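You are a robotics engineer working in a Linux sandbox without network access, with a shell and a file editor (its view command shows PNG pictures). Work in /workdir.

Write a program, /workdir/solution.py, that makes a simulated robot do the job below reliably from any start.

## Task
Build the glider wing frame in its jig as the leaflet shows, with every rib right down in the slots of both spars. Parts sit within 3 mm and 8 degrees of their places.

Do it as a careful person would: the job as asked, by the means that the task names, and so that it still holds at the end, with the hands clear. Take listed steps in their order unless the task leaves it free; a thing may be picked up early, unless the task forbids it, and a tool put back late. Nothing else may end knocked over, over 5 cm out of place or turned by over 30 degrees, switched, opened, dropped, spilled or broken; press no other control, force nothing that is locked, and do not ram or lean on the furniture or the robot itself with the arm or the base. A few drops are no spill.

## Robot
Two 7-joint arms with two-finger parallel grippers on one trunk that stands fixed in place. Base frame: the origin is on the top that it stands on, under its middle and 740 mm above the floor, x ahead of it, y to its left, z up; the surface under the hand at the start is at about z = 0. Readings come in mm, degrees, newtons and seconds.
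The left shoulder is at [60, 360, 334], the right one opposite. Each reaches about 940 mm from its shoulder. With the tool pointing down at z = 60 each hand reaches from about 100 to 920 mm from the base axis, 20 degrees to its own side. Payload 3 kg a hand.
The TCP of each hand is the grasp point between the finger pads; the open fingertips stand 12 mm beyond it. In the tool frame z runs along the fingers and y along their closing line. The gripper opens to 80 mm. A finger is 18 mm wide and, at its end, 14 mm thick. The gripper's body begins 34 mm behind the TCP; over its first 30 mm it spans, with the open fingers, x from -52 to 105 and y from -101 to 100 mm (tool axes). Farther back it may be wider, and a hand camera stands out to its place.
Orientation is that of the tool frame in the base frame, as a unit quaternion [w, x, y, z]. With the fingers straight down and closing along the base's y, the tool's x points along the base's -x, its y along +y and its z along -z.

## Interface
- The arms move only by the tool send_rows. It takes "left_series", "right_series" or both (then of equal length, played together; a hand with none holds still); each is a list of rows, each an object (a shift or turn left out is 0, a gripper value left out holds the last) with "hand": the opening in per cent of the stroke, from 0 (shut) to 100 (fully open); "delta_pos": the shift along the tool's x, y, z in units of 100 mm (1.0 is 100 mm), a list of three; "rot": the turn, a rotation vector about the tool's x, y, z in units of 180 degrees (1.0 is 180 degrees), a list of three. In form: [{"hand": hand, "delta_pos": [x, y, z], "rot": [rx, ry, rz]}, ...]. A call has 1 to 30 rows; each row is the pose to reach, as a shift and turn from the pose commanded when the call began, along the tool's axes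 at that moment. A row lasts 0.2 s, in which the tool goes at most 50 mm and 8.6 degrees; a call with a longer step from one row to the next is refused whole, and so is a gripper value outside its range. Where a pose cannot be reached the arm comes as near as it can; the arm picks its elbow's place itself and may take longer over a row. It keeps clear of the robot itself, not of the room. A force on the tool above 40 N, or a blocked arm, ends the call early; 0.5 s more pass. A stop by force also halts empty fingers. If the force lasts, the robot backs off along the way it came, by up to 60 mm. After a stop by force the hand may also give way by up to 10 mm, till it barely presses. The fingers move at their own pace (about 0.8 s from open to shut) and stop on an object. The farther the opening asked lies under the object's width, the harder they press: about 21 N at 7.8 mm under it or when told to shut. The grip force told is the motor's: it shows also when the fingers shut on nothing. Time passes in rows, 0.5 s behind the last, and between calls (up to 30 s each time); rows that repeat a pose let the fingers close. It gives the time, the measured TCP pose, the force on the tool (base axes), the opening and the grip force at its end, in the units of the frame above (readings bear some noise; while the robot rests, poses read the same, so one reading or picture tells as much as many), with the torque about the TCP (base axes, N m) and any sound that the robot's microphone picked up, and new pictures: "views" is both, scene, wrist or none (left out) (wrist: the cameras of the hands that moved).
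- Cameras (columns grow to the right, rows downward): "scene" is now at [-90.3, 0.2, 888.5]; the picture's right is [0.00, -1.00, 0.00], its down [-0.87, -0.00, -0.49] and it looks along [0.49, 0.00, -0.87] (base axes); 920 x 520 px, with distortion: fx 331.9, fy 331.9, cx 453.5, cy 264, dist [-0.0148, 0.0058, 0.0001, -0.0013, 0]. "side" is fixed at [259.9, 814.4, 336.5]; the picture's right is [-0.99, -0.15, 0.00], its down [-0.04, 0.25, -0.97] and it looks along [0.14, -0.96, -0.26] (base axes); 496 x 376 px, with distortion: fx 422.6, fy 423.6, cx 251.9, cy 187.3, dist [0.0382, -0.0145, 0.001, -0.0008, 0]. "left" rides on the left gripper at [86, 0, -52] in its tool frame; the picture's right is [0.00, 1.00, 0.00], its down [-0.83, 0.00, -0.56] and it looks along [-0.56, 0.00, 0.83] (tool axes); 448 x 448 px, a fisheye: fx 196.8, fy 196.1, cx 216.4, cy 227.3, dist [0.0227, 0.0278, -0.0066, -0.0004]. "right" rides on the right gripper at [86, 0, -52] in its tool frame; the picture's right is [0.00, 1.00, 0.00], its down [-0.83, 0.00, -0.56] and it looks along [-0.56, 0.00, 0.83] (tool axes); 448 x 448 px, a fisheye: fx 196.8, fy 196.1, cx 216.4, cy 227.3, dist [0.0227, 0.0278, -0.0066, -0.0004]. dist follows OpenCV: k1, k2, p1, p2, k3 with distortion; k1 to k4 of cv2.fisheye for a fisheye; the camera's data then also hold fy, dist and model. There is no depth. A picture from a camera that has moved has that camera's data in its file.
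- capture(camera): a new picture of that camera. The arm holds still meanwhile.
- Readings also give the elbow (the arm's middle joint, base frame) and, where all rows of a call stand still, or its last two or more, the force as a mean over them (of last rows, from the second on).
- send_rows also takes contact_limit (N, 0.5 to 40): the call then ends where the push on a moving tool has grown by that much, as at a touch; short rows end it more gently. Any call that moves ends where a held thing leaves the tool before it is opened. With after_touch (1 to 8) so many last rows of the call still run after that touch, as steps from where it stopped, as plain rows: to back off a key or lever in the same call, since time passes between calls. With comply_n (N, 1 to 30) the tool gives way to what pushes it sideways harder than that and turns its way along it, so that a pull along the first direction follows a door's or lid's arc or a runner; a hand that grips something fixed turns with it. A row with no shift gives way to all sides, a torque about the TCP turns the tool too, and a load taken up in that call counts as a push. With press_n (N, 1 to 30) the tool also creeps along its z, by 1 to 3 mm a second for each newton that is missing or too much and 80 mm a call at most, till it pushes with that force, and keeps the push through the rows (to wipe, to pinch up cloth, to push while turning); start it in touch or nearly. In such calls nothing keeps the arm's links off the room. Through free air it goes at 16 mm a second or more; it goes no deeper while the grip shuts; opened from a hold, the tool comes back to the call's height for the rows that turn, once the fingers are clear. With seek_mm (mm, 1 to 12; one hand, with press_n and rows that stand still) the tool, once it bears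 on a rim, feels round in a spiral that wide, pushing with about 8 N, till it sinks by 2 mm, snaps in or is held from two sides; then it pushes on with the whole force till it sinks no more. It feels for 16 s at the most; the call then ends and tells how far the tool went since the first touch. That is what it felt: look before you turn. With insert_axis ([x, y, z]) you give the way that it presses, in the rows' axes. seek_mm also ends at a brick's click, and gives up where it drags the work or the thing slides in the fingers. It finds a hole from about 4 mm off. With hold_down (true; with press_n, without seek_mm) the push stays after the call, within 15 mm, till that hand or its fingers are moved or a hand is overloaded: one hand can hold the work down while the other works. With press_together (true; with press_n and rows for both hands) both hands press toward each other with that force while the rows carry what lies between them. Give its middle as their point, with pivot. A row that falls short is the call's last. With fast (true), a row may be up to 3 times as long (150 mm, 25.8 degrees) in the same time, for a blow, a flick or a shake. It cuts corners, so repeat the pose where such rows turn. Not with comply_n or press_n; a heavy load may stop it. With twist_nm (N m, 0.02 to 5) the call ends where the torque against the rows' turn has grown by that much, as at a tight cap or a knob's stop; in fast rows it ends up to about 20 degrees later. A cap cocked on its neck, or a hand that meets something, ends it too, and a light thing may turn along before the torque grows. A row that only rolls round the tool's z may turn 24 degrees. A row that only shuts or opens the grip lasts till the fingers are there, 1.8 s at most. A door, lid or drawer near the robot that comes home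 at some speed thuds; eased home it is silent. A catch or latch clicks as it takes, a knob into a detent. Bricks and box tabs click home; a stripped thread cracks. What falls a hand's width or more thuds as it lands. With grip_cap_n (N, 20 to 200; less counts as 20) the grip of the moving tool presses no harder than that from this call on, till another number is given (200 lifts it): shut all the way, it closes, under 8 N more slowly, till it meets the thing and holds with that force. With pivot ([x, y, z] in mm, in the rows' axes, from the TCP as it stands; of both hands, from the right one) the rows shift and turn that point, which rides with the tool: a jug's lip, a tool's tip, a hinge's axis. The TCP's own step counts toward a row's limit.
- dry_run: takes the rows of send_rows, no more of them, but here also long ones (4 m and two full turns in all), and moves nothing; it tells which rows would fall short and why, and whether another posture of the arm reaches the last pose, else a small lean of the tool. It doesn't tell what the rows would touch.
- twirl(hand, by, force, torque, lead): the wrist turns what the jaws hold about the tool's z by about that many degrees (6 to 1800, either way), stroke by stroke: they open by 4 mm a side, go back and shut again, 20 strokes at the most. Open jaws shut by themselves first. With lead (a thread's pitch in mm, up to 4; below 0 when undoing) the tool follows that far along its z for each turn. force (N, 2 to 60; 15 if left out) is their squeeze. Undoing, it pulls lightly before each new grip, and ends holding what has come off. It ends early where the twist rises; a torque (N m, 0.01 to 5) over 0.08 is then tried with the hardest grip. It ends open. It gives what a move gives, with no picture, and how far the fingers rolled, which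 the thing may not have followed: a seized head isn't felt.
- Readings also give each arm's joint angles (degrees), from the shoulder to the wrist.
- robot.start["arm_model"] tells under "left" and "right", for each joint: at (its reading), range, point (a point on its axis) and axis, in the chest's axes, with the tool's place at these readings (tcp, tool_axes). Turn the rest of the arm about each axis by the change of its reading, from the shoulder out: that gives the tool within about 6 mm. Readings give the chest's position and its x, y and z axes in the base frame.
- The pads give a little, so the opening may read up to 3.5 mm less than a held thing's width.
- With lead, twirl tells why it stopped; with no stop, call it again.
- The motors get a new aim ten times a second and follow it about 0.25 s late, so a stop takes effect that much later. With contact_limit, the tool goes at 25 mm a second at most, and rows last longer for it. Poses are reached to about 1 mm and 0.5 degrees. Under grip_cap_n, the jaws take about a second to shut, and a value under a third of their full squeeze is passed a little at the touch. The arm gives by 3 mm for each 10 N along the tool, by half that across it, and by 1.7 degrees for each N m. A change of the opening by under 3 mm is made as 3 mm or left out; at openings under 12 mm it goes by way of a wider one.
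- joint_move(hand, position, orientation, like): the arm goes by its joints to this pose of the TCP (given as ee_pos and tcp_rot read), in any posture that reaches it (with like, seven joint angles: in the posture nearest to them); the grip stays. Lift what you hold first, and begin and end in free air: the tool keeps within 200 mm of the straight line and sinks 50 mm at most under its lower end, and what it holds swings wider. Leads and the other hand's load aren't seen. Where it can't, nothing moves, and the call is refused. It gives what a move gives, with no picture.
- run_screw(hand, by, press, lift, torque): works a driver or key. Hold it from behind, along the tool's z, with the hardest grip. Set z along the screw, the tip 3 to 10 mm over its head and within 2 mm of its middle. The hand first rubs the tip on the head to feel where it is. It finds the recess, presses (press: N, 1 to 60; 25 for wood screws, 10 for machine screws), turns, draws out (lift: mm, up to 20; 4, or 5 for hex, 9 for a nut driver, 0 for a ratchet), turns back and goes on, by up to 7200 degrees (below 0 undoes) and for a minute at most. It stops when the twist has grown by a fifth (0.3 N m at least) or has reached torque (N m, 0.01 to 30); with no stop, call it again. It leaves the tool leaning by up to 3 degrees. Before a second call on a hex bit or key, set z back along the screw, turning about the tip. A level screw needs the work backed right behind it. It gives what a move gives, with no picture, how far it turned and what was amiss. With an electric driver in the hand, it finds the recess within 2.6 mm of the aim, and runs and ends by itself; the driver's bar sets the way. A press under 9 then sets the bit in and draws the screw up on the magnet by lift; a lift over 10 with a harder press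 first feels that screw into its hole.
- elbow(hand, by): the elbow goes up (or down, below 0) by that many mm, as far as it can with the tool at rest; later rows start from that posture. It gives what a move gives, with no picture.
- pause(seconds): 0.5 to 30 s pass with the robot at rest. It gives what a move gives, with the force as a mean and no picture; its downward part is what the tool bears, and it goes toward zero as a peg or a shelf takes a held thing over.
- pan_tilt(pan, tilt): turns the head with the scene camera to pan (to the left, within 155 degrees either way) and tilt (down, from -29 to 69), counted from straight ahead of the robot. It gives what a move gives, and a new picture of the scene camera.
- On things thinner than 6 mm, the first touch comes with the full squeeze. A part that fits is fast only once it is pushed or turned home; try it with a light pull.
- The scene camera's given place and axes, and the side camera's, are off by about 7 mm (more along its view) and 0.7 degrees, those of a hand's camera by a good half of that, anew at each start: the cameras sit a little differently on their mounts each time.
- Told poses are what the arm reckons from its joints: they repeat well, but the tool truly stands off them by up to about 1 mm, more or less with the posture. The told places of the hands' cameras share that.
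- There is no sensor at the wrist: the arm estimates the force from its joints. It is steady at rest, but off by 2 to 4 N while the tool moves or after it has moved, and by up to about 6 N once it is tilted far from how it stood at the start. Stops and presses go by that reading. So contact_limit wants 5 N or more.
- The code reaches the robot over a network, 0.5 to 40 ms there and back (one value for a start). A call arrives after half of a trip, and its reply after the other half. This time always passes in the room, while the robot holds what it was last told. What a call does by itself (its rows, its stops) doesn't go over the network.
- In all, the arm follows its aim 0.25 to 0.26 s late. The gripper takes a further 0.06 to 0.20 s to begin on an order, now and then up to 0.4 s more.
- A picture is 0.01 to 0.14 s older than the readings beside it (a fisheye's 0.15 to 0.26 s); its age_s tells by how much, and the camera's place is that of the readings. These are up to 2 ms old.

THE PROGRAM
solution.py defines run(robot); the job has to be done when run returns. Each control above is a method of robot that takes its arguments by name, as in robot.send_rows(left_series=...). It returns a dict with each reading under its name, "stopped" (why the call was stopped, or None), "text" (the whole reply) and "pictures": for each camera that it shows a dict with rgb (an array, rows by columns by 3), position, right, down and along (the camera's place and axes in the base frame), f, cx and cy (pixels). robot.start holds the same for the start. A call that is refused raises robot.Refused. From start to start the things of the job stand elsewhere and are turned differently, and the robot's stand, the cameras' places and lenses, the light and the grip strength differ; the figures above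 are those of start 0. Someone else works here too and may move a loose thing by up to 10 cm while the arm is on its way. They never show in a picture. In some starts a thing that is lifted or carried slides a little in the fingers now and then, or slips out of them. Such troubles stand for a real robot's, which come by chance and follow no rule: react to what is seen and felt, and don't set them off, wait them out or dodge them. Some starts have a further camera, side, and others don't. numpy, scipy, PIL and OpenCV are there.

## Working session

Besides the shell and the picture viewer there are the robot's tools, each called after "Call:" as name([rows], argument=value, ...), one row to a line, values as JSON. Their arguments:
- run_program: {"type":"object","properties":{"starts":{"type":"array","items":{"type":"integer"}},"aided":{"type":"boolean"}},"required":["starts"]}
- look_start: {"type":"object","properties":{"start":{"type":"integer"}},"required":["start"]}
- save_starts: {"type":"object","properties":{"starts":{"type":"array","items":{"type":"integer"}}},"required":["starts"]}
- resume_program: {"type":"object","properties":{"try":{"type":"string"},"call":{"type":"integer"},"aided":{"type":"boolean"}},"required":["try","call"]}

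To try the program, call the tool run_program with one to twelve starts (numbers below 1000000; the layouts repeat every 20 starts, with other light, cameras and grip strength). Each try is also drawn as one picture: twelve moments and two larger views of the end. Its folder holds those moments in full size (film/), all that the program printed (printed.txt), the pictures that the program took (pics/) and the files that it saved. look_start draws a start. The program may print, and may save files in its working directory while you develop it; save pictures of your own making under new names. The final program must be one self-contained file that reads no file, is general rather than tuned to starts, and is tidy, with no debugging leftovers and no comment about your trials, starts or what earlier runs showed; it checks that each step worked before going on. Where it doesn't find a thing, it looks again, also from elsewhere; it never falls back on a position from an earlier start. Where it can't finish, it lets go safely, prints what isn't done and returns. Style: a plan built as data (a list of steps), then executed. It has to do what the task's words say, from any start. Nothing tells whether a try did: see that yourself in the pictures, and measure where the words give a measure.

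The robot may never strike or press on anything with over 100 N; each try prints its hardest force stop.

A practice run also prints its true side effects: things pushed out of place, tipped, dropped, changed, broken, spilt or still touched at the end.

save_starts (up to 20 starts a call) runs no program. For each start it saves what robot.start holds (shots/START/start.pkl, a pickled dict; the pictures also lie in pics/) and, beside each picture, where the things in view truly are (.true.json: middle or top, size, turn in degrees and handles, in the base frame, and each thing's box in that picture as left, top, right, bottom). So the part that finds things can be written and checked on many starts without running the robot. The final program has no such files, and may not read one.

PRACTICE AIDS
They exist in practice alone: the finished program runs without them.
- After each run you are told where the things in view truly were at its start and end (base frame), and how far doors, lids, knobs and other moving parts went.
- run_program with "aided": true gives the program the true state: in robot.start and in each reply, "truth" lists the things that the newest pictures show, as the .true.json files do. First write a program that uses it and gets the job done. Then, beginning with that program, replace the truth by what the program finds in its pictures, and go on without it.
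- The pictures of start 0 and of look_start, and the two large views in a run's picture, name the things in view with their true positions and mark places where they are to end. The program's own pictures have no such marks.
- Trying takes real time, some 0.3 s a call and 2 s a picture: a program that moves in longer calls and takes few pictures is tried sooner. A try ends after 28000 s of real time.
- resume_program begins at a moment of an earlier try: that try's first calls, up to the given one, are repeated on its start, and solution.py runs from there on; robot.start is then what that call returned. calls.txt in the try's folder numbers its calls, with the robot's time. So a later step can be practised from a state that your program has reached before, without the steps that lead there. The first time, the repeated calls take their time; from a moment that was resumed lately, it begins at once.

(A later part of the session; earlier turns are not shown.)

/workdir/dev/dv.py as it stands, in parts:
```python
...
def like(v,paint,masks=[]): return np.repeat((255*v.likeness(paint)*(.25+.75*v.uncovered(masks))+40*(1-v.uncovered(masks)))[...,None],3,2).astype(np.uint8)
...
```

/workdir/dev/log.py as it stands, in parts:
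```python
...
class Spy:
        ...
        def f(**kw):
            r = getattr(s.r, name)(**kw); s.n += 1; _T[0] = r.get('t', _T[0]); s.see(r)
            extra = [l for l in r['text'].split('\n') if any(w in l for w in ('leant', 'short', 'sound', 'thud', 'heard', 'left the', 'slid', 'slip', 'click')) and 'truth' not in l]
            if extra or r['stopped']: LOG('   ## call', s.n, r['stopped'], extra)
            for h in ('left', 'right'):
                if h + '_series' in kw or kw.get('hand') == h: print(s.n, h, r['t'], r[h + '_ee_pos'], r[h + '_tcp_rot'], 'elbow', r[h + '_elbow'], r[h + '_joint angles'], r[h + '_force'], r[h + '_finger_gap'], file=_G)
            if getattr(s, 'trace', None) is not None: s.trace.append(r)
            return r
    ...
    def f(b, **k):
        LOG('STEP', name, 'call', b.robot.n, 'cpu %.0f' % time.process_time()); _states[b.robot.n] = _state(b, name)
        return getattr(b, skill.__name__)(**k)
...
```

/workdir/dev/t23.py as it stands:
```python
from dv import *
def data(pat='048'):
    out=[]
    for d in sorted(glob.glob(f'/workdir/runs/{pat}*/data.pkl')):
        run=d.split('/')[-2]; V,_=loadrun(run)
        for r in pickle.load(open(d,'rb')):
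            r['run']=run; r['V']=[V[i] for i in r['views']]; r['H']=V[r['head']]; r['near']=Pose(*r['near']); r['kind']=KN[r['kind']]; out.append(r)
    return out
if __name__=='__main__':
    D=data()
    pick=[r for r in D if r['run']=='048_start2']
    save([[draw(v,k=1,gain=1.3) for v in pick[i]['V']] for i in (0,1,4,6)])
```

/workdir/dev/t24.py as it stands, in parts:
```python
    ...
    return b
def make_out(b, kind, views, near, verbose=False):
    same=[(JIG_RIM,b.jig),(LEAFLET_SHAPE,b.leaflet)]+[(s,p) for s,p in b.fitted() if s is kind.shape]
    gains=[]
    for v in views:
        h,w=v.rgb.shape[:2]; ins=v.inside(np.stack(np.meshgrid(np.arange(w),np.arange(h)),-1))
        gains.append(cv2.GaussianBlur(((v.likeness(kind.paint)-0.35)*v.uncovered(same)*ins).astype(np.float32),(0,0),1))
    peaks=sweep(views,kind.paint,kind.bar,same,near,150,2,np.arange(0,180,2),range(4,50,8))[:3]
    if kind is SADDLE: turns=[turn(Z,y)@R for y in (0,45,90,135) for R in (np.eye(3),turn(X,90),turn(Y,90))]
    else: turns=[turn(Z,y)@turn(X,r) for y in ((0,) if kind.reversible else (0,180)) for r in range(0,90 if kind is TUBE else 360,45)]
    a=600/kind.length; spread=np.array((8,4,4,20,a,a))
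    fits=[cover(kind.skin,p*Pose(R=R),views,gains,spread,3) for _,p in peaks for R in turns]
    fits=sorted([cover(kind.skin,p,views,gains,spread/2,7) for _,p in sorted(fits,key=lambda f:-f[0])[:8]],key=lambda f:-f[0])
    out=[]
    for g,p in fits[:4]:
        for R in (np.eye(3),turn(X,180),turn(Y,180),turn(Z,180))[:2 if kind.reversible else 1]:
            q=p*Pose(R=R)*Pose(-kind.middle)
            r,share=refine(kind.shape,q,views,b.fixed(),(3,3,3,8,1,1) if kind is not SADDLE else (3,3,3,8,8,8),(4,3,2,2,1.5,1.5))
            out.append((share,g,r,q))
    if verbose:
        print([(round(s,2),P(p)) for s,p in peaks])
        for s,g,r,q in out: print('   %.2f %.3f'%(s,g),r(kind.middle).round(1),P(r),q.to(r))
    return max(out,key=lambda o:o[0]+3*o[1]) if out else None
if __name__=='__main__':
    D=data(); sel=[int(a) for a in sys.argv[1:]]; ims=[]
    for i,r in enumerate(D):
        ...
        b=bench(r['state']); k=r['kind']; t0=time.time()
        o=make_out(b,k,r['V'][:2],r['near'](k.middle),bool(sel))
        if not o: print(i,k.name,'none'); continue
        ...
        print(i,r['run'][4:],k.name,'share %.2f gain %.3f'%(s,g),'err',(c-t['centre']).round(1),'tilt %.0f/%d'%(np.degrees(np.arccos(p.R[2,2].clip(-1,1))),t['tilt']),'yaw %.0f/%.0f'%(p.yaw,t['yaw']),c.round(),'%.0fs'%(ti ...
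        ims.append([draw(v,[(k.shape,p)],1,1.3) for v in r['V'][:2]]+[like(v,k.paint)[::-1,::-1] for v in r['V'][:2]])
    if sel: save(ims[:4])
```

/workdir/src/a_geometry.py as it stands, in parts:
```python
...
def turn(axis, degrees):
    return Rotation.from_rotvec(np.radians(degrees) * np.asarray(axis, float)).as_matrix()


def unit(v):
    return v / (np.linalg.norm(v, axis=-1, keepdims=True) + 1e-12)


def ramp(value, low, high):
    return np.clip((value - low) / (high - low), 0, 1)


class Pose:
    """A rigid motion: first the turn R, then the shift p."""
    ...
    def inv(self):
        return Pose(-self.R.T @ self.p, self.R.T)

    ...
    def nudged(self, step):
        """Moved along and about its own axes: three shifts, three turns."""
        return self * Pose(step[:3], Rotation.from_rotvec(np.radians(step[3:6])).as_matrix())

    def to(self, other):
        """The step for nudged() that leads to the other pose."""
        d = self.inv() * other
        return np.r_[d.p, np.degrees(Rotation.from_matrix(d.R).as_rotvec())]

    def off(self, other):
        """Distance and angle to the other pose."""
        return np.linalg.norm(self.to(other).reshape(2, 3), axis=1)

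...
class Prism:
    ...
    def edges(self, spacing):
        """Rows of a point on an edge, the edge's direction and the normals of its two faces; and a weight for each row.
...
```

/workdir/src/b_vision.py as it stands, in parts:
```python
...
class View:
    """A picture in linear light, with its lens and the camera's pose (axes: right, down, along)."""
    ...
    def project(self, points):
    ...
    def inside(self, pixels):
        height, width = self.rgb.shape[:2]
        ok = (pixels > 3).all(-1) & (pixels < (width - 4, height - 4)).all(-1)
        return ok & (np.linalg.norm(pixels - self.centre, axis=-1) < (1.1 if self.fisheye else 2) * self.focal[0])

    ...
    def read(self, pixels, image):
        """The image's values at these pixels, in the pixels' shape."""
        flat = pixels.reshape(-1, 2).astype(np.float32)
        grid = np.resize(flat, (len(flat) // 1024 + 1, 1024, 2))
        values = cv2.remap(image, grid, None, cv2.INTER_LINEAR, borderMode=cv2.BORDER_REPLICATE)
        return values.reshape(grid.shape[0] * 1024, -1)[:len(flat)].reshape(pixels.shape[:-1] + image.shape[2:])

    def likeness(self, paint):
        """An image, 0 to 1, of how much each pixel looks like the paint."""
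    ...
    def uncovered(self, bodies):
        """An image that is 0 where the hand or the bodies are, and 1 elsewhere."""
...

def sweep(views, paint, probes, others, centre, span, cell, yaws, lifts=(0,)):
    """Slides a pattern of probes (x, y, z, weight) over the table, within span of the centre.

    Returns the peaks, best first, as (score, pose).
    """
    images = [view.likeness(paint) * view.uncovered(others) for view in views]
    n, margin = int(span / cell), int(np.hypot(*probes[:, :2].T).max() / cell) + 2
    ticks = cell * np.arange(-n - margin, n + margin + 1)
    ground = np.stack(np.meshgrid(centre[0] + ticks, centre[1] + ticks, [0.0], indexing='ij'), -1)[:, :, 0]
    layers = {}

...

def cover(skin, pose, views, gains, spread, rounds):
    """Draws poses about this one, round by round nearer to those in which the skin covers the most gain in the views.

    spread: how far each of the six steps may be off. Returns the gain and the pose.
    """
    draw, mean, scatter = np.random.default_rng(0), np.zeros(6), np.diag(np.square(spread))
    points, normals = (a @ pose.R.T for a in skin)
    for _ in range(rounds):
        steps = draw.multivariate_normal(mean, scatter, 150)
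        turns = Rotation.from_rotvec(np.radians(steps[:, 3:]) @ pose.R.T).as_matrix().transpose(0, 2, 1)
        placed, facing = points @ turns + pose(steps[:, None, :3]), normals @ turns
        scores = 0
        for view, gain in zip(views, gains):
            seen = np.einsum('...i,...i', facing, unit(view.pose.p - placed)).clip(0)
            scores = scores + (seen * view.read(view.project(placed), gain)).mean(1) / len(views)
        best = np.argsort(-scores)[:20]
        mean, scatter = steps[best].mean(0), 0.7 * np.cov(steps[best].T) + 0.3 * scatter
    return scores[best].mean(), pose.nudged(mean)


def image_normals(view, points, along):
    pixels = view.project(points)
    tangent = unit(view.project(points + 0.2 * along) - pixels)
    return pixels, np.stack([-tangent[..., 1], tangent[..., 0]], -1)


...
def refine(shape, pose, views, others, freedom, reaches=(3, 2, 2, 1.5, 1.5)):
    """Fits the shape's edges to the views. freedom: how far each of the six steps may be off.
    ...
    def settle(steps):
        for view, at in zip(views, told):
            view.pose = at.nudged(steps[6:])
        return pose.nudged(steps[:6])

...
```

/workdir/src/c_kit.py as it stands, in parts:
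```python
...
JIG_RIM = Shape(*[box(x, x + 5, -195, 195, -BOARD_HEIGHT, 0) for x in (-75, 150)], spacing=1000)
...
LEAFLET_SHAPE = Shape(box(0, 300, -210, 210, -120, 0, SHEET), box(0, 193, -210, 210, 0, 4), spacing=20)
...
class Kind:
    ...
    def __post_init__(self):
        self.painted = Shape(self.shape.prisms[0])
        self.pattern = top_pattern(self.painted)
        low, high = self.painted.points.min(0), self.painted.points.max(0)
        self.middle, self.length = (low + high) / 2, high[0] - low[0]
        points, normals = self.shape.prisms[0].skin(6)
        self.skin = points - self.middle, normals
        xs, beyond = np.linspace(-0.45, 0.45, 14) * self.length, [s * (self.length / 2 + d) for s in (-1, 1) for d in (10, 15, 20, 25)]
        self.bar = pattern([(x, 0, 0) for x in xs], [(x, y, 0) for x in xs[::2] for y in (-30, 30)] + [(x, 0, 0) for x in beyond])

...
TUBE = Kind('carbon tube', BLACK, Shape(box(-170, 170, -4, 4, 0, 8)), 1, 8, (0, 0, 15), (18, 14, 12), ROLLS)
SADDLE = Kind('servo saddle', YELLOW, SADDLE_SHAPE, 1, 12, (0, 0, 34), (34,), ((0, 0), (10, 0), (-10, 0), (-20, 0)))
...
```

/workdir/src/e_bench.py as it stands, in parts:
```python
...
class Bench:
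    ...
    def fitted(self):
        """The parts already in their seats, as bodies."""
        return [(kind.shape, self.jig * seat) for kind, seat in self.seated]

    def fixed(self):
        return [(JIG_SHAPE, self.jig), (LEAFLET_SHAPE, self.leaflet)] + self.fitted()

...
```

View /workdir/z.png

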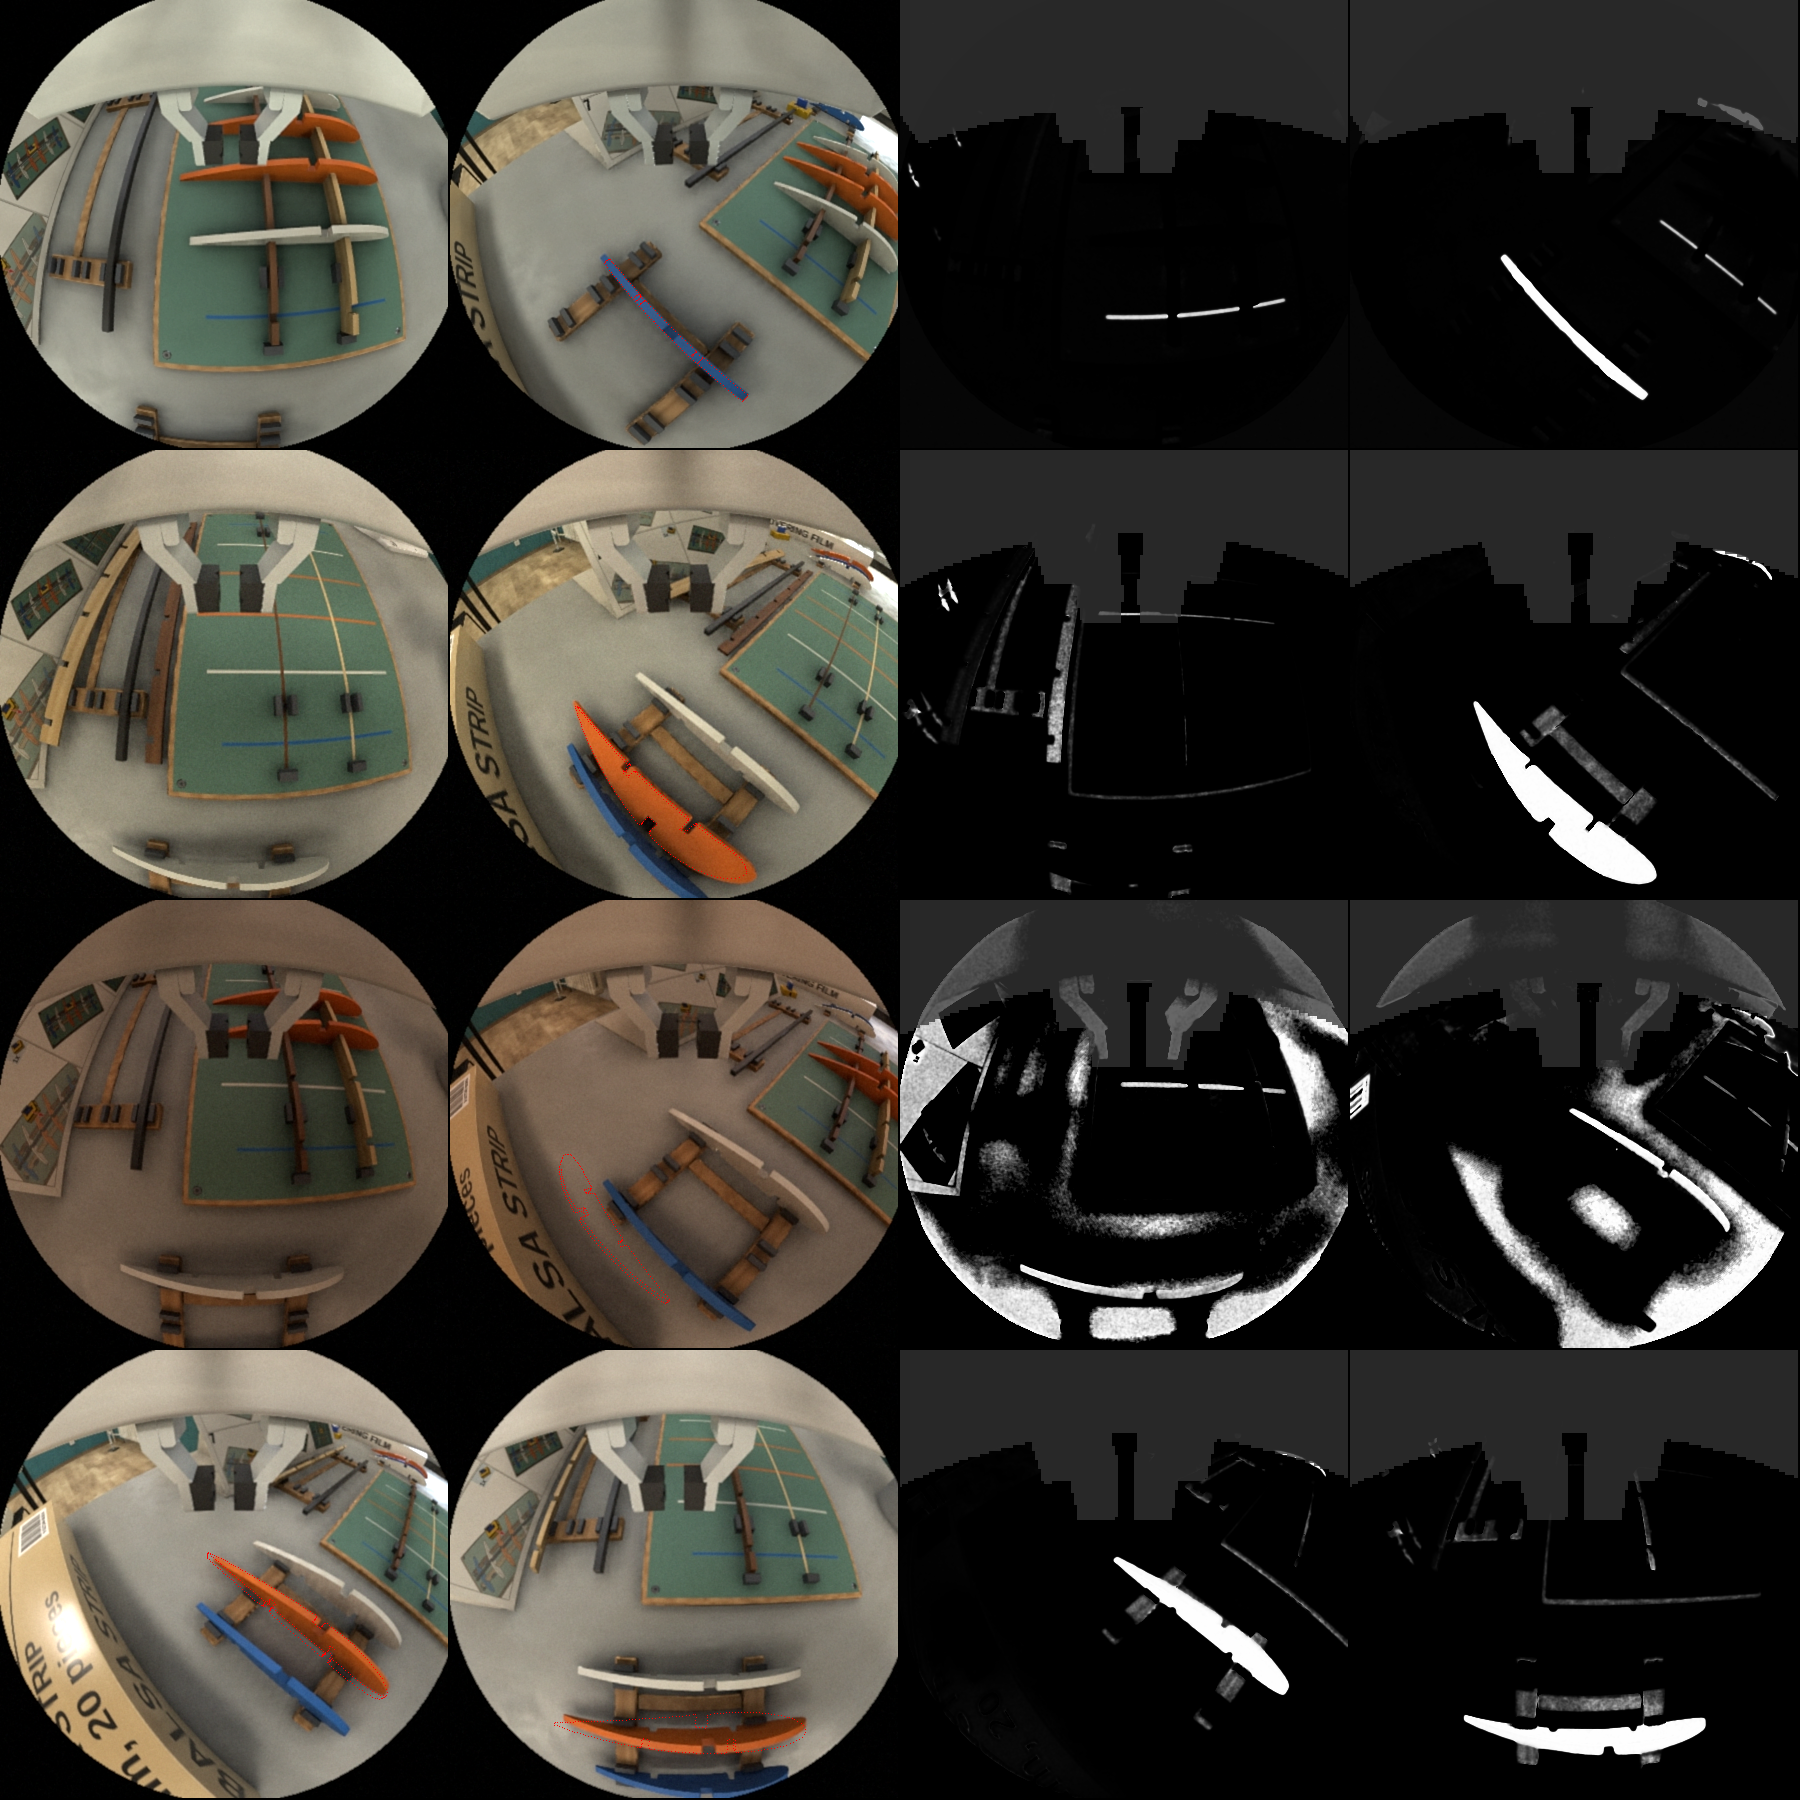

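```bash
cd /workdir && python - <<'E'
B='src/b_vision.py'
s=open(B).read()
i,j=s.index("def cover(skin"),s.index("def image_normals(")
s=s[:i]+'''def settle(kind, pose, views, maps, spread, rounds):
    """Draws poses of a part about this one, round by round nearer to those in which it covers its paint and lies on edges.

    maps: what View.evidence() gives for each view. spread: how far each of the six steps, about the part's middle, may be off.
    Returns the merit and the pose.
    """
    draw, mean, scatter = np.random.default_rng(0), np.zeros(6), np.diag(np.square(spread))
    centred, shape, some = pose * Pose(kind.middle), kind.shape, slice(None, None, len(kind.shape.points) // 150 | 1)
    for _ in range(rounds):
        steps = draw.multivariate_normal(mean, scatter, 150)
        turns = (centred.R @ Rotation.from_rotvec(np.radians(steps[:, 3:])).as_matrix()).transpose(0, 2, 1)
        skin, edge = ((points - kind.middle) @ turns + centred(steps[:, None, :3]) for points in (kind.skin[0], shape.points[some]))
        facing, along, face_a, face_b = (vectors @ turns for vectors in (kind.skin[1], shape.along[some], shape.face_a[some], shape.face_b[some]))
        merit = 0.05 * edge[..., 2].min(1).clip(None, 0)
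        for view, evidence in zip(views, maps):
            painted = np.vecdot(facing, unit(view.pose.p - skin)).clip(0) * view.read(view.project(skin), evidence)[..., 0]
            a, b = (np.vecdot(face, unit(view.pose.p - edge)) > 0 for face in (face_a, face_b))
            pixels = view.project(edge)
            u, v = np.moveaxis(unit(view.project(edge + along) - pixels), -1, 0)
            _, cos, sin = np.moveaxis(view.read(pixels, evidence), -1, 0)
            weight = shape.weight[some] * ((a != b) + 0.3 * (a & b))
            merit += (3 * painted.mean(1) + (weight * ((v * v - u * u) * cos - 2 * u * v * sin)).sum(1) / weight.sum(1)) / len(views)
        best = np.argsort(-merit)[:20]
        mean, scatter = steps[best].mean(0), 0.7 * np.cov(steps[best].T) + 0.3 * scatter
    return merit[best].mean(), centred.nudged(mean) * Pose(-kind.middle)


'''.replace('np.vecdot(facing, unit(view.pose.p - skin))','dot(facing, unit(view.pose.p - skin))').replace('np.vecdot(face, ','dot(face, ')+s[j:]
s=s.replace('''

def sweep(views''','''
    def evidence(self, paint, bodies):
        """An image of three layers, all 0 on the bodies: for or against the paint, and twice the direction of edges as cosine and sine."""
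        light = 116 * self.light / (cv2.GaussianBlur(self.light.mean(2), (0, 0), 4)[..., None] + 0.004) ** 0.55
        down, right = np.gradient(light, axis=(0, 1))
        double = ((right + 1j * down) ** 2).sum(2)
        double *= ramp(np.abs(double) ** 0.5, 1.5, 5) / (np.abs(double) + 1e-6)
        shown = self.uncovered(bodies) * self.inside(np.indices(double.shape[::-1]).T)
        return (np.dstack([self.likeness(paint) - 0.35, double.real, double.imag]) * shown[..., None]).astype(np.float32)


def sweep(views''')
open(B,'w').write(s)
A='src/a_geometry.py'
s=open(A).read()
s=s.replace('''def ramp(''','''def dot(a, b):
    return np.einsum('...i,...i', a, b)


def ramp(''')
open(A,'w').write(s)
C='src/c_kit.py'
s=open(C).read()
s=s.replace('''        points, normals = self.shape.prisms[0].skin(6)
        self.skin = points - self.middle, normals
''','''        self.skin = self.shape.prisms[0].skin(7)
''')
open(C,'w').write(s)
s=open('dev/t24.py').read()
i,j=s.index("def make_out"),s.index("if __name__")
s=s[:i]+'''def make_out(b, kind, views, near, verbose=False):
    same=[(JIG_RIM,b.jig),(LEAFLET_SHAPE,b.leaflet)]+[(s,p) for s,p in b.fitted() if s is kind.shape]
    maps=[v.evidence(kind.paint,same) for v in views]
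    soft=[[cv2.GaussianBlur(m,(0,0),blur) for m in maps] for blur in (2.5,1)]
    peaks=[]
    for probes,lifts in ((kind.bar,range(4,50,8)),(kind.pattern-(*kind.middle,0),range(12,45,8))):
        for sc,p in sweep(views,kind.paint,probes,same,near,150,2,np.arange(0,180,2),lifts)[:12]:
            if len(peaks)<(4 if probes is kind.bar else 6) and all(np.linalg.norm(q.inv()(p.p)*(0.3,1,0))>10 for _,q in peaks): peaks.append((sc,p))
    if kind is SADDLE: turns=[turn(Z,y)@R for y in (0,45,90,135) for R in (np.eye(3),turn(X,90),turn(X,-90),turn(Y,90),turn(Y,-90),turn(X,180))]
    else: turns=[turn(Z,y)@turn(X,r) for y in ((0,) if kind.reversible else (0,180)) for r in range(0,90 if kind is TUBE else 360,45)]
    a=500/kind.length; spread=np.array((8,4,4,15,a,a))
    fits=[settle(kind,p*Pose(R=R)*Pose(-kind.middle),views,soft[0],spread,2) for _,p in peaks for R in turns]
    best=lambda n:[p for _,p in sorted(fits,key=lambda f:-f[0])[:n]]
    fits=[settle(kind,p,views,soft[0],spread*0.7,4) for p in best(16)]
    fits=[settle(kind,p,views,soft[1],spread*0.3,6) for p in best(6)]
    out=[]
    for g,q in sorted(fits,key=lambda f:-f[0])[:4]:
        r,share=refine(kind.shape,q,views,b.fixed(),(2,2,2,5,1,1) if kind is not SADDLE else (2,2,2,5,5,5))
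        out.append((share,g,r,q))
    if verbose:
        print([(round(s,2),P(p)) for s,p in peaks])
        for s,g,r,q in out: print('   %.2f %.3f'%(s,g),r(kind.middle).round(1),P(r),q.to(r))
    return max(out,key=lambda o:o[0]+o[1]) if out else None
'''+s[j:]
s=s.replace("o=make_out(b,k,r['V'][:2],","o=make_out(b,k,r['V'][:NV],").replace("D=data();","import os; NV=int(os.environ.get('NV',2)); D=data();")
s=s.replace("[like(v,k.paint)[::-1,::-1] for v in r['V'][:2]]","[(127+127*v.evidence(k.paint,[])).clip(0,255).astype(np.uint8)[::-1,::-1] for v in r['V'][:2]]")
open('dev/t24.py','w').write(s)
E
cd dev && export OMP_NUM_THREADS=1 OPENBLAS_NUM_THREADS=1 && (NV=4 timeout 570 python t24.py > /tmp/nv4.txt &  timeout 570 python t24.py > /tmp/nv2.txt; wait); paste -d'\n' /tmp/nv2.txt /tmp/nv4.txt | cut -c1-130
```

```text
0 start13 blue rib share 0.82 gain 0.935 err [ 0.3  0.2 -1.1] tilt 0/0 yaw -0/-90 [370. 290.  21.] 5s
0 start13 blue rib share 0.79 gain 0.935 err [ 0.3  0.2 -0.9] tilt 0/0 yaw -0/-90 [370. 290.  21.] 10s
1 start13 blue rib share 0.40 gain 0.946 err [ 58.7 -91.6  -6. ] tilt 43/0 yaw 13/-90 [350. -58.  18.] 5s
1 start13 blue rib share 0.37 gain 0.957 err [ 59.3 -91.4  -4.2] tilt 79/0 yaw 12/-90 [350. -57.  20.] 10s
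2 start13 carbon tube share 0.77 gain 1.077 err [-0.2  0.5 -0.4] tilt 2/0 yaw 90/-90 [449. -53.  14.] 3s
2 start13 carbon tube share 0.75 gain 1.079 err [-0.2  0.6 -0.4] tilt 1/0 yaw 90/-90 [449. -52.  14.] 5s
3 start13 servo saddle share 0.65 gain 0.822 err [ 0.4 -0.   0. ] tilt 1/0 yaw 97/97 [ 628. -321.   20.] 6s
3 start13 servo saddle share 0.66 gain 0.792 err [ 0.2  0.8 -0.6] tilt 1/0 yaw -83/97 [ 628. -320.   19.] 12s
4 start16 blue rib share 0.00 gain 0.420 err [ 0.8  0.2 -0.9] tilt 0/0 yaw 0/-90 [367. 226.  21.] 5s
4 start16 blue rib share 0.00 gain 0.721 err [ 0.7  0.2 -0.8] tilt 0/0 yaw 0/-90 [367. 226.  21.] 10s
5 start16 blue rib share 0.89 gain 0.951 err [ 1.   0.3 -0.3] tilt 0/0 yaw -0/-90 [ 377. -355.   22.] 5s
5 start16 blue rib share 0.84 gain 0.946 err [ 0.9  0.4 -0.3] tilt 0/0 yaw -0/-90 [ 377. -355.   22.] 10s
6 start16 carbon tube share 0.74 gain 0.682 err [ 0.9 -0.4 -0.5] tilt 2/1 yaw 90/-90 [278. -54.  32.] 3s
6 start16 carbon tube share 0.68 gain 0.681 err [ 0.5 -0.6 -0.5] tilt 4/1 yaw 90/-90 [278. -55.  32.] 5s
7 start16 servo saddle share 0.57 gain 0.824 err [-0.2  0.9  0.3] tilt 1/0 yaw -179/1 [ 443. -260.   20.] 6s
7 start16 servo saddle share 0.58 gain 0.821 err [-0.1  0.9  0.4] tilt 1/0 yaw -179/1 [ 443. -260.   20.] 12s
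8 start2 rear spar share 0.89 gain 0.696 err [ 0.2 -0.9 -0.8] tilt 91/90 yaw 90/-90 [ 425. -106.    2.] 4s
8 start2 rear spar share 0.79 gain 0.799 err [ 0.3 -0.5 -0.5] tilt 88/90 yaw 90/-90 [ 425. -106.    3.] 8s
9 start2 main spar share 0.82 gain 0.977 err [ 0.1 -0.4  0.1] tilt 66/66 yaw 85/-95 [ 517. -106.   18.] 5s
9 start2 main spar share 0.75 gain 1.030 err [ 0.1 -0.2 -0. ] tilt 66/66 yaw 85/-95 [ 517. -106.   18.] 8s
10 start2 orange rib share 0.00 gain 0.678 err [  3.7  70.2 -15. ] tilt 98/0 yaw 5/-90 [375. 220.   8.] 6s
10 start2 orange rib share 0.00 gain 0.698 err [  4.6  69.  -10.4] tilt 100/0 yaw 5/-90 [376. 219.  13.] 11s
11 start2 orange rib share 0.87 gain 0.977 err [ 0.   0.2 -0.1] tilt 0/0 yaw 0/-90 [ 376. -450.   24.] 6s
11 start2 orange rib share 0.83 gain 0.980 err [-0.1  0.3 -0.4] tilt 0/0 yaw 0/-90 [ 376. -450.   24.] 11s
12 start2 white rib share 0.90 gain 1.185 err [ 0.5 -0.8 -0.3] tilt 106/107 yaw 4/87 [374. 173.  13.] 5s
12 start2 white rib share 0.88 gain 1.182 err [ 0.4 -0.8 -0.3] tilt 106/107 yaw 4/87 [374. 173.  13.] 10s
13 start2 white rib share 0.94 gain 1.168 err [ 0.4 -0.3 -0.9] tilt 89/90 yaw 6/-59 [ 338. -160.   11.] 6s
13 start2 white rib share 0.53 gain 1.122 err [0.6 0.4 0.1] tilt 90/90 yaw 6/-59 [ 339. -160.   12.] 10s
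14 start2 blue rib share 0.68 gain 1.086 err [ 0.6 -0.2  0.2] tilt 90/90 yaw 0/-125 [ 335. -127.   12.] 5s
14 start2 blue rib share 0.68 gain 1.134 err [ 0.6 -0.1 -0. ] tilt 90/90 yaw 0/-125 [ 335. -127.   12.] 9s
15 start2 carbon tube share 0.59 gain 0.981 err [-0.   0.5 -0.4] tilt 1/90 yaw 90/-90 [ 449. -105.   14.] 3s
15 start2 carbon tube share 0.60 gain 0.988 err [ 0.1  0.5 -0.4] tilt 4/90 yaw 90/-90 [ 449. -105.   14.] 5s
16 start2 servo saddle share 0.59 gain 0.497 err [0.6 0.1 0.1] tilt 1/0 yaw 73/-107 [ 406. -233.   29.] 6s
16 start2 servo saddle share 0.62 gain 0.541 err [0.4 0.1 0.3] tilt 1/0 yaw -107/-107 [ 405. -233.   29.] 12s
17 start5 blue rib share 0.85 gain 0.969 err [-0.1 -0.3 -0.9] tilt 0/0 yaw -0/-90 [368. 290.  21.] 5s
17 start5 blue rib share 0.81 gain 0.970 err [-0.1 -0.3 -0.8] tilt 0/0 yaw -0/-90 [368. 290.  21.] 9s
18 start5 blue rib share 0.84 gain 0.907 err [  69.7 -119.4  -14. ] tilt 1/3 yaw -1/-90 [ 360. -265.   13.] 5s
18 start5 blue rib share 0.62 gain 0.844 err [  69.8 -119.6  -13.9] tilt 0/3 yaw -1/-90 [ 360. -266.   13.] 9s
19 start5 carbon tube share 0.75 gain 1.060 err [-1.   0.5 -0.5] tilt 1/0 yaw 89/-90 [448. -54.  14.] 3s
19 start5 carbon tube share 0.70 gain 1.056 err [-1.1  0.5 -0.6] tilt 4/0 yaw 89/-90 [448. -55.  13.] 5s
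20 start7 white rib share 0.26 gain 0.342 err [14.1  0.2  6.3] tilt 152/0 yaw -172/-90 [387. 200.  29.] 5s
20 start7 white rib share 0.82 gain 0.433 err [-0.3 -0.2 -0.3] tilt 0/0 yaw 0/-90 [373. 200.  23.] 10s
21 start7 white rib share 0.89 gain 0.548 err [ 58.  -40.2   7.7] tilt 9/0 yaw -4/-90 [ 353. -125.   33.] 5s
21 start7 white rib share 0.88 gain 0.533 err [ 58.1 -40.2   7.5] tilt 9/0 yaw -4/-90 [ 353. -125.   32.] 10s
22 start7 blue rib share 0.89 gain 1.137 err [-0.3  0.3  0.4] tilt 67/66 yaw -0/-90 [374. 149.   8.] 5s
22 start7 blue rib share 0.87 gain 1.151 err [-0.2  0.3  0.5] tilt 67/66 yaw -0/-90 [374. 149.   8.] 9s
23 start7 blue rib share 0.00 gain 0.404 err [-0.3 -0.3 -0. ] tilt 0/0 yaw -0/-90 [ 365. -286.   14.] 5s
23 start7 blue rib share 0.00 gain 0.697 err [-0.4 -0.1 -0.4] tilt 0/0 yaw -0/-90 [ 365. -286.   14.] 9s
24 start7 carbon tube share 0.70 gain 0.885 err [-0.2  0.3 -0.6] tilt 5/0 yaw 90/-90 [449. -55.  13.] 3s
24 start7 carbon tube share 0.70 gain 0.885 err [-0.1  0.3 -0.4] tilt 7/0 yaw 90/-90 [449. -55.  14.] 5s
25 start7 servo saddle share 0.64 gain 0.812 err [-0.2 -0.5  1. ] tilt 0/0 yaw 92/93 [ 523. -331.   21.] 6s
25 start7 servo saddle share 0.65 gain 0.812 err [-0.1 -1.1 -0.6] tilt 1/0 yaw 93/93 [ 523. -331.   19.] 12s
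26 start9 rear spar share 0.78 gain 0.668 err [-0.1 -0.2  0.3] tilt 0/0 yaw 90/-90 [317. -55.  16.] 4s
26 start9 rear spar share 0.71 gain 0.669 err [-0.1  0.   0.1] tilt 0/0 yaw 90/-90 [317. -55.  16.] 7s
27 start9 main spar share 0.80 gain 0.910 err [ 0.1  0.1 -0.1] tilt 27/27 yaw 90/-90 [517. -55.  20.] 4s
27 start9 main spar share 0.77 gain 0.906 err [ 0.2  0.4 -0.1] tilt 27/27 yaw 90/-90 [517. -55.  20.] 8s
28 start9 orange rib share 0.87 gain 0.995 err [-0.1 -0.  -0.5] tilt 0/0 yaw 0/-90 [375. 245.  24.] 6s
28 start9 orange rib share 0.85 gain 0.997 err [-0.1 -0.  -0.3] tilt 0/0 yaw 0/-90 [375. 245.  24.] 11s
29 start9 orange rib share 0.86 gain 1.000 err [-0.3 -0.5 -0.8] tilt 0/0 yaw -0/-90 [ 374. -400.   23.] 6s
29 start9 orange rib share 0.86 gain 1.002 err [-0.2 -0.4 -0.7] tilt 0/0 yaw -0/-90 [ 374. -400.   23.] 11s
30 start9 white rib share 0.24 gain 0.405 err [-25.2  -5.7  17.3] tilt 130/0 yaw -1/-90 [346. 194.  40.] 5s
30 start9 white rib share 0.24 gain 0.416 err [-24.2  -5.8  17.6] tilt 130/0 yaw -2/-90 [347. 194.  41.] 10s
31 start9 blue rib share 0.80 gain 0.980 err [-0.9 -0.2  0.1] tilt 16/16 yaw 0/-90 [369. 293.  22.] 5s
31 start9 blue rib share 0.81 gain 0.978 err [-0.8 -0.2 -0.1] tilt 16/16 yaw 0/-90 [369. 293.  22.] 9s
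32 start9 blue rib share 0.86 gain 0.912 err [ -3.2 -44.7  -1.6] tilt 0/0 yaw -0/-90 [ 368. -355.   21.] 5s
32 start9 blue rib share 0.78 gain 0.734 err [ -3.2 -44.6  -1.5] tilt 0/0 yaw -0/-90 [ 368. -355.   21.] 9s
33 start9 carbon tube share 0.79 gain 1.084 err [ 0.3  0.6 -0.5] tilt 9/90 yaw 90/-90 [449. -55.  13.] 3s
33 start9 carbon tube share 0.71 gain 1.056 err [ 0.2  0.2 -0.4] tilt 9/90 yaw 90/-90 [449. -56.  14.] 5s
34 start9 servo saddle share 0.65 gain 0.797 err [ 0.5  0.1 -0.4] tilt 2/0 yaw -178/-178 [ 611. -389.   20.] 6s
34 start9 servo saddle share 0.60 gain 0.801 err [ 0.4  0.1 -0.2] tilt 2/0 yaw 2/-178 [ 611. -389.   20.] 12s
```

```bash
cd /workdir/dev && NV=4 python t24.py 1 30 21 | cut -c1-420
```

```text
[(0.83, '[341.5 -55.1  20. ][ 0.  0. 18.]'), (0.67, '[283.5  96.9  20. ][0. 0. 0.]'), (0.4, '[327.5  96.9  20. ][  0.   0. 178.]'), (0.37, '[233.5  96.9  20. ][0. 0. 2.]'), (0.32, '[255.5 -65.1  20. ][  0.   0. 174.]'), (0.31, '[387.5 -37.1  12. ][ 0.  0. 10.]')]
   0.37 0.957 [350.3 -57.4  19.8] [316.2 -51.1  20.3][78.7  5.6 11.9] [-0.29 -0.54 -0.09  3.38 -0.28 -0.  ]
   0.36 0.953 [350.5 -57.4  19.8] [316.3 -51.4  19.5][75.2  5.5 12. ] [-0.39 -0.15 -0.3   6.26 -0.36 -0.24]
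   0.34 0.878 [350.1 -57.9  17.5] [316.5 -55.8   9.2][46.9  1.5 13.3] [-0.52 -0.04 -0.82  4.29 -0.16 -0.39]
   0.34 0.874 [350.1 -57.9  17.9] [316.1 -55.4  11.4][46.1  4.9 12.3] [ 0.03  0.08 -0.47  5.08  0.   -0.02]
1 start13 blue rib share 0.37 gain 0.957 err [ 59.3 -91.4  -4.2] tilt 79/0 yaw 12/-90 [350. -57.  20.] 9s
[(0.7, '[298.8  36.1   4. ][0. 0. 0.]'), (0.54, '[ 248.8 -117.9   44. ][  0.   0. 170.]'), (0.53, '[ 182.8 -129.9   28. ][ 0.  0. 84.]'), (0.52, '[192.8 -99.9  36. ][ 0.  0. 84.]'), (0.52, '[ 326.8 -125.9   36. ][0. 0. 0.]'), (0.48, '[ 342.8 -147.9   12. ][0. 0. 2.]')]
   0.88 0.533 [ 353.1 -125.2   32.5] [ 315.4 -122.6   23.7][-0.6  8.9 -4.2] [-0.16  0.09 -0.18  0.34  0.31  0.04]
   0.48 0.369 [ 352.9 -128.2   32. ] [ 315.5 -122.3   23.6][12.4  8.9 -4.2] [-0.38  0.14  1.4   0.14  0.76 -0.26]
   0.20 0.260 [ 351.4 -127.6   33.6] [ 314.8 -139.7   29.6][-44.6   9.9   3.1] [ 0.02 -0.25  0.36 -0.76 -0.15 -0.04]
   0.23 0.224 [ 327.6 -122.6   35.9] [ 362.  -137.8   45.5][139.9  -2.3 170.5] [ 0.54 -0.76  0.46  1.06  0.29  0.46]
21 start7 white rib share 0.88 gain 0.533 err [ 58.1 -40.2   7.5] tilt 9/0 yaw -4/-90 [ 353. -125.   32.] 10s
[(0.98, '[400.8 315.5  20. ][0. 0. 0.]'), (0.72, '[342.8 189.5  44. ][  0.   0. 178.]'), (0.69, '[288.8 237.5  44. ][ 0.  0. 66.]'), (0.68, '[270.8 233.5  20. ][ 0.  0. 64.]'), (0.64, '[372.8 199.5  20. ][0. 0. 0.]'), (0.57, '[302.8 199.5  20. ][  0.   0. 176.]')]
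   0.24 0.416 [346.8 194.2  40.6] [310.7 184.2  50.5][-130.     0.8   -1.6] [-0.02 -0.12  0.28 -0.24  0.04  0.13]
   0.24 0.412 [346.7 194.3  40.6] [310.6 184.2  50.5][-129.9    0.9   -1.6] [-0.07 -0.19  0.04 -0.13  0.17  0.03]
   0.23 0.412 [346.2 194.3  40.6] [310.1 184.3  50.5][-130.4    0.9   -1.6] [-0.54 -0.14  0.1  -0.22  0.1   0.03]
   0.22 0.396 [348.9 192.   38.4] [312.4 203.8  32.5][50.1  5.4 -1. ] [ 0.31  0.44 -0.13 -0.6  -0.12 -0.09]
30 start9 white rib share 0.24 gain 0.416 err [-24.2  -5.8  17.6] tilt 130/0 yaw -2/-90 [347. 194.  41.] 10s
```

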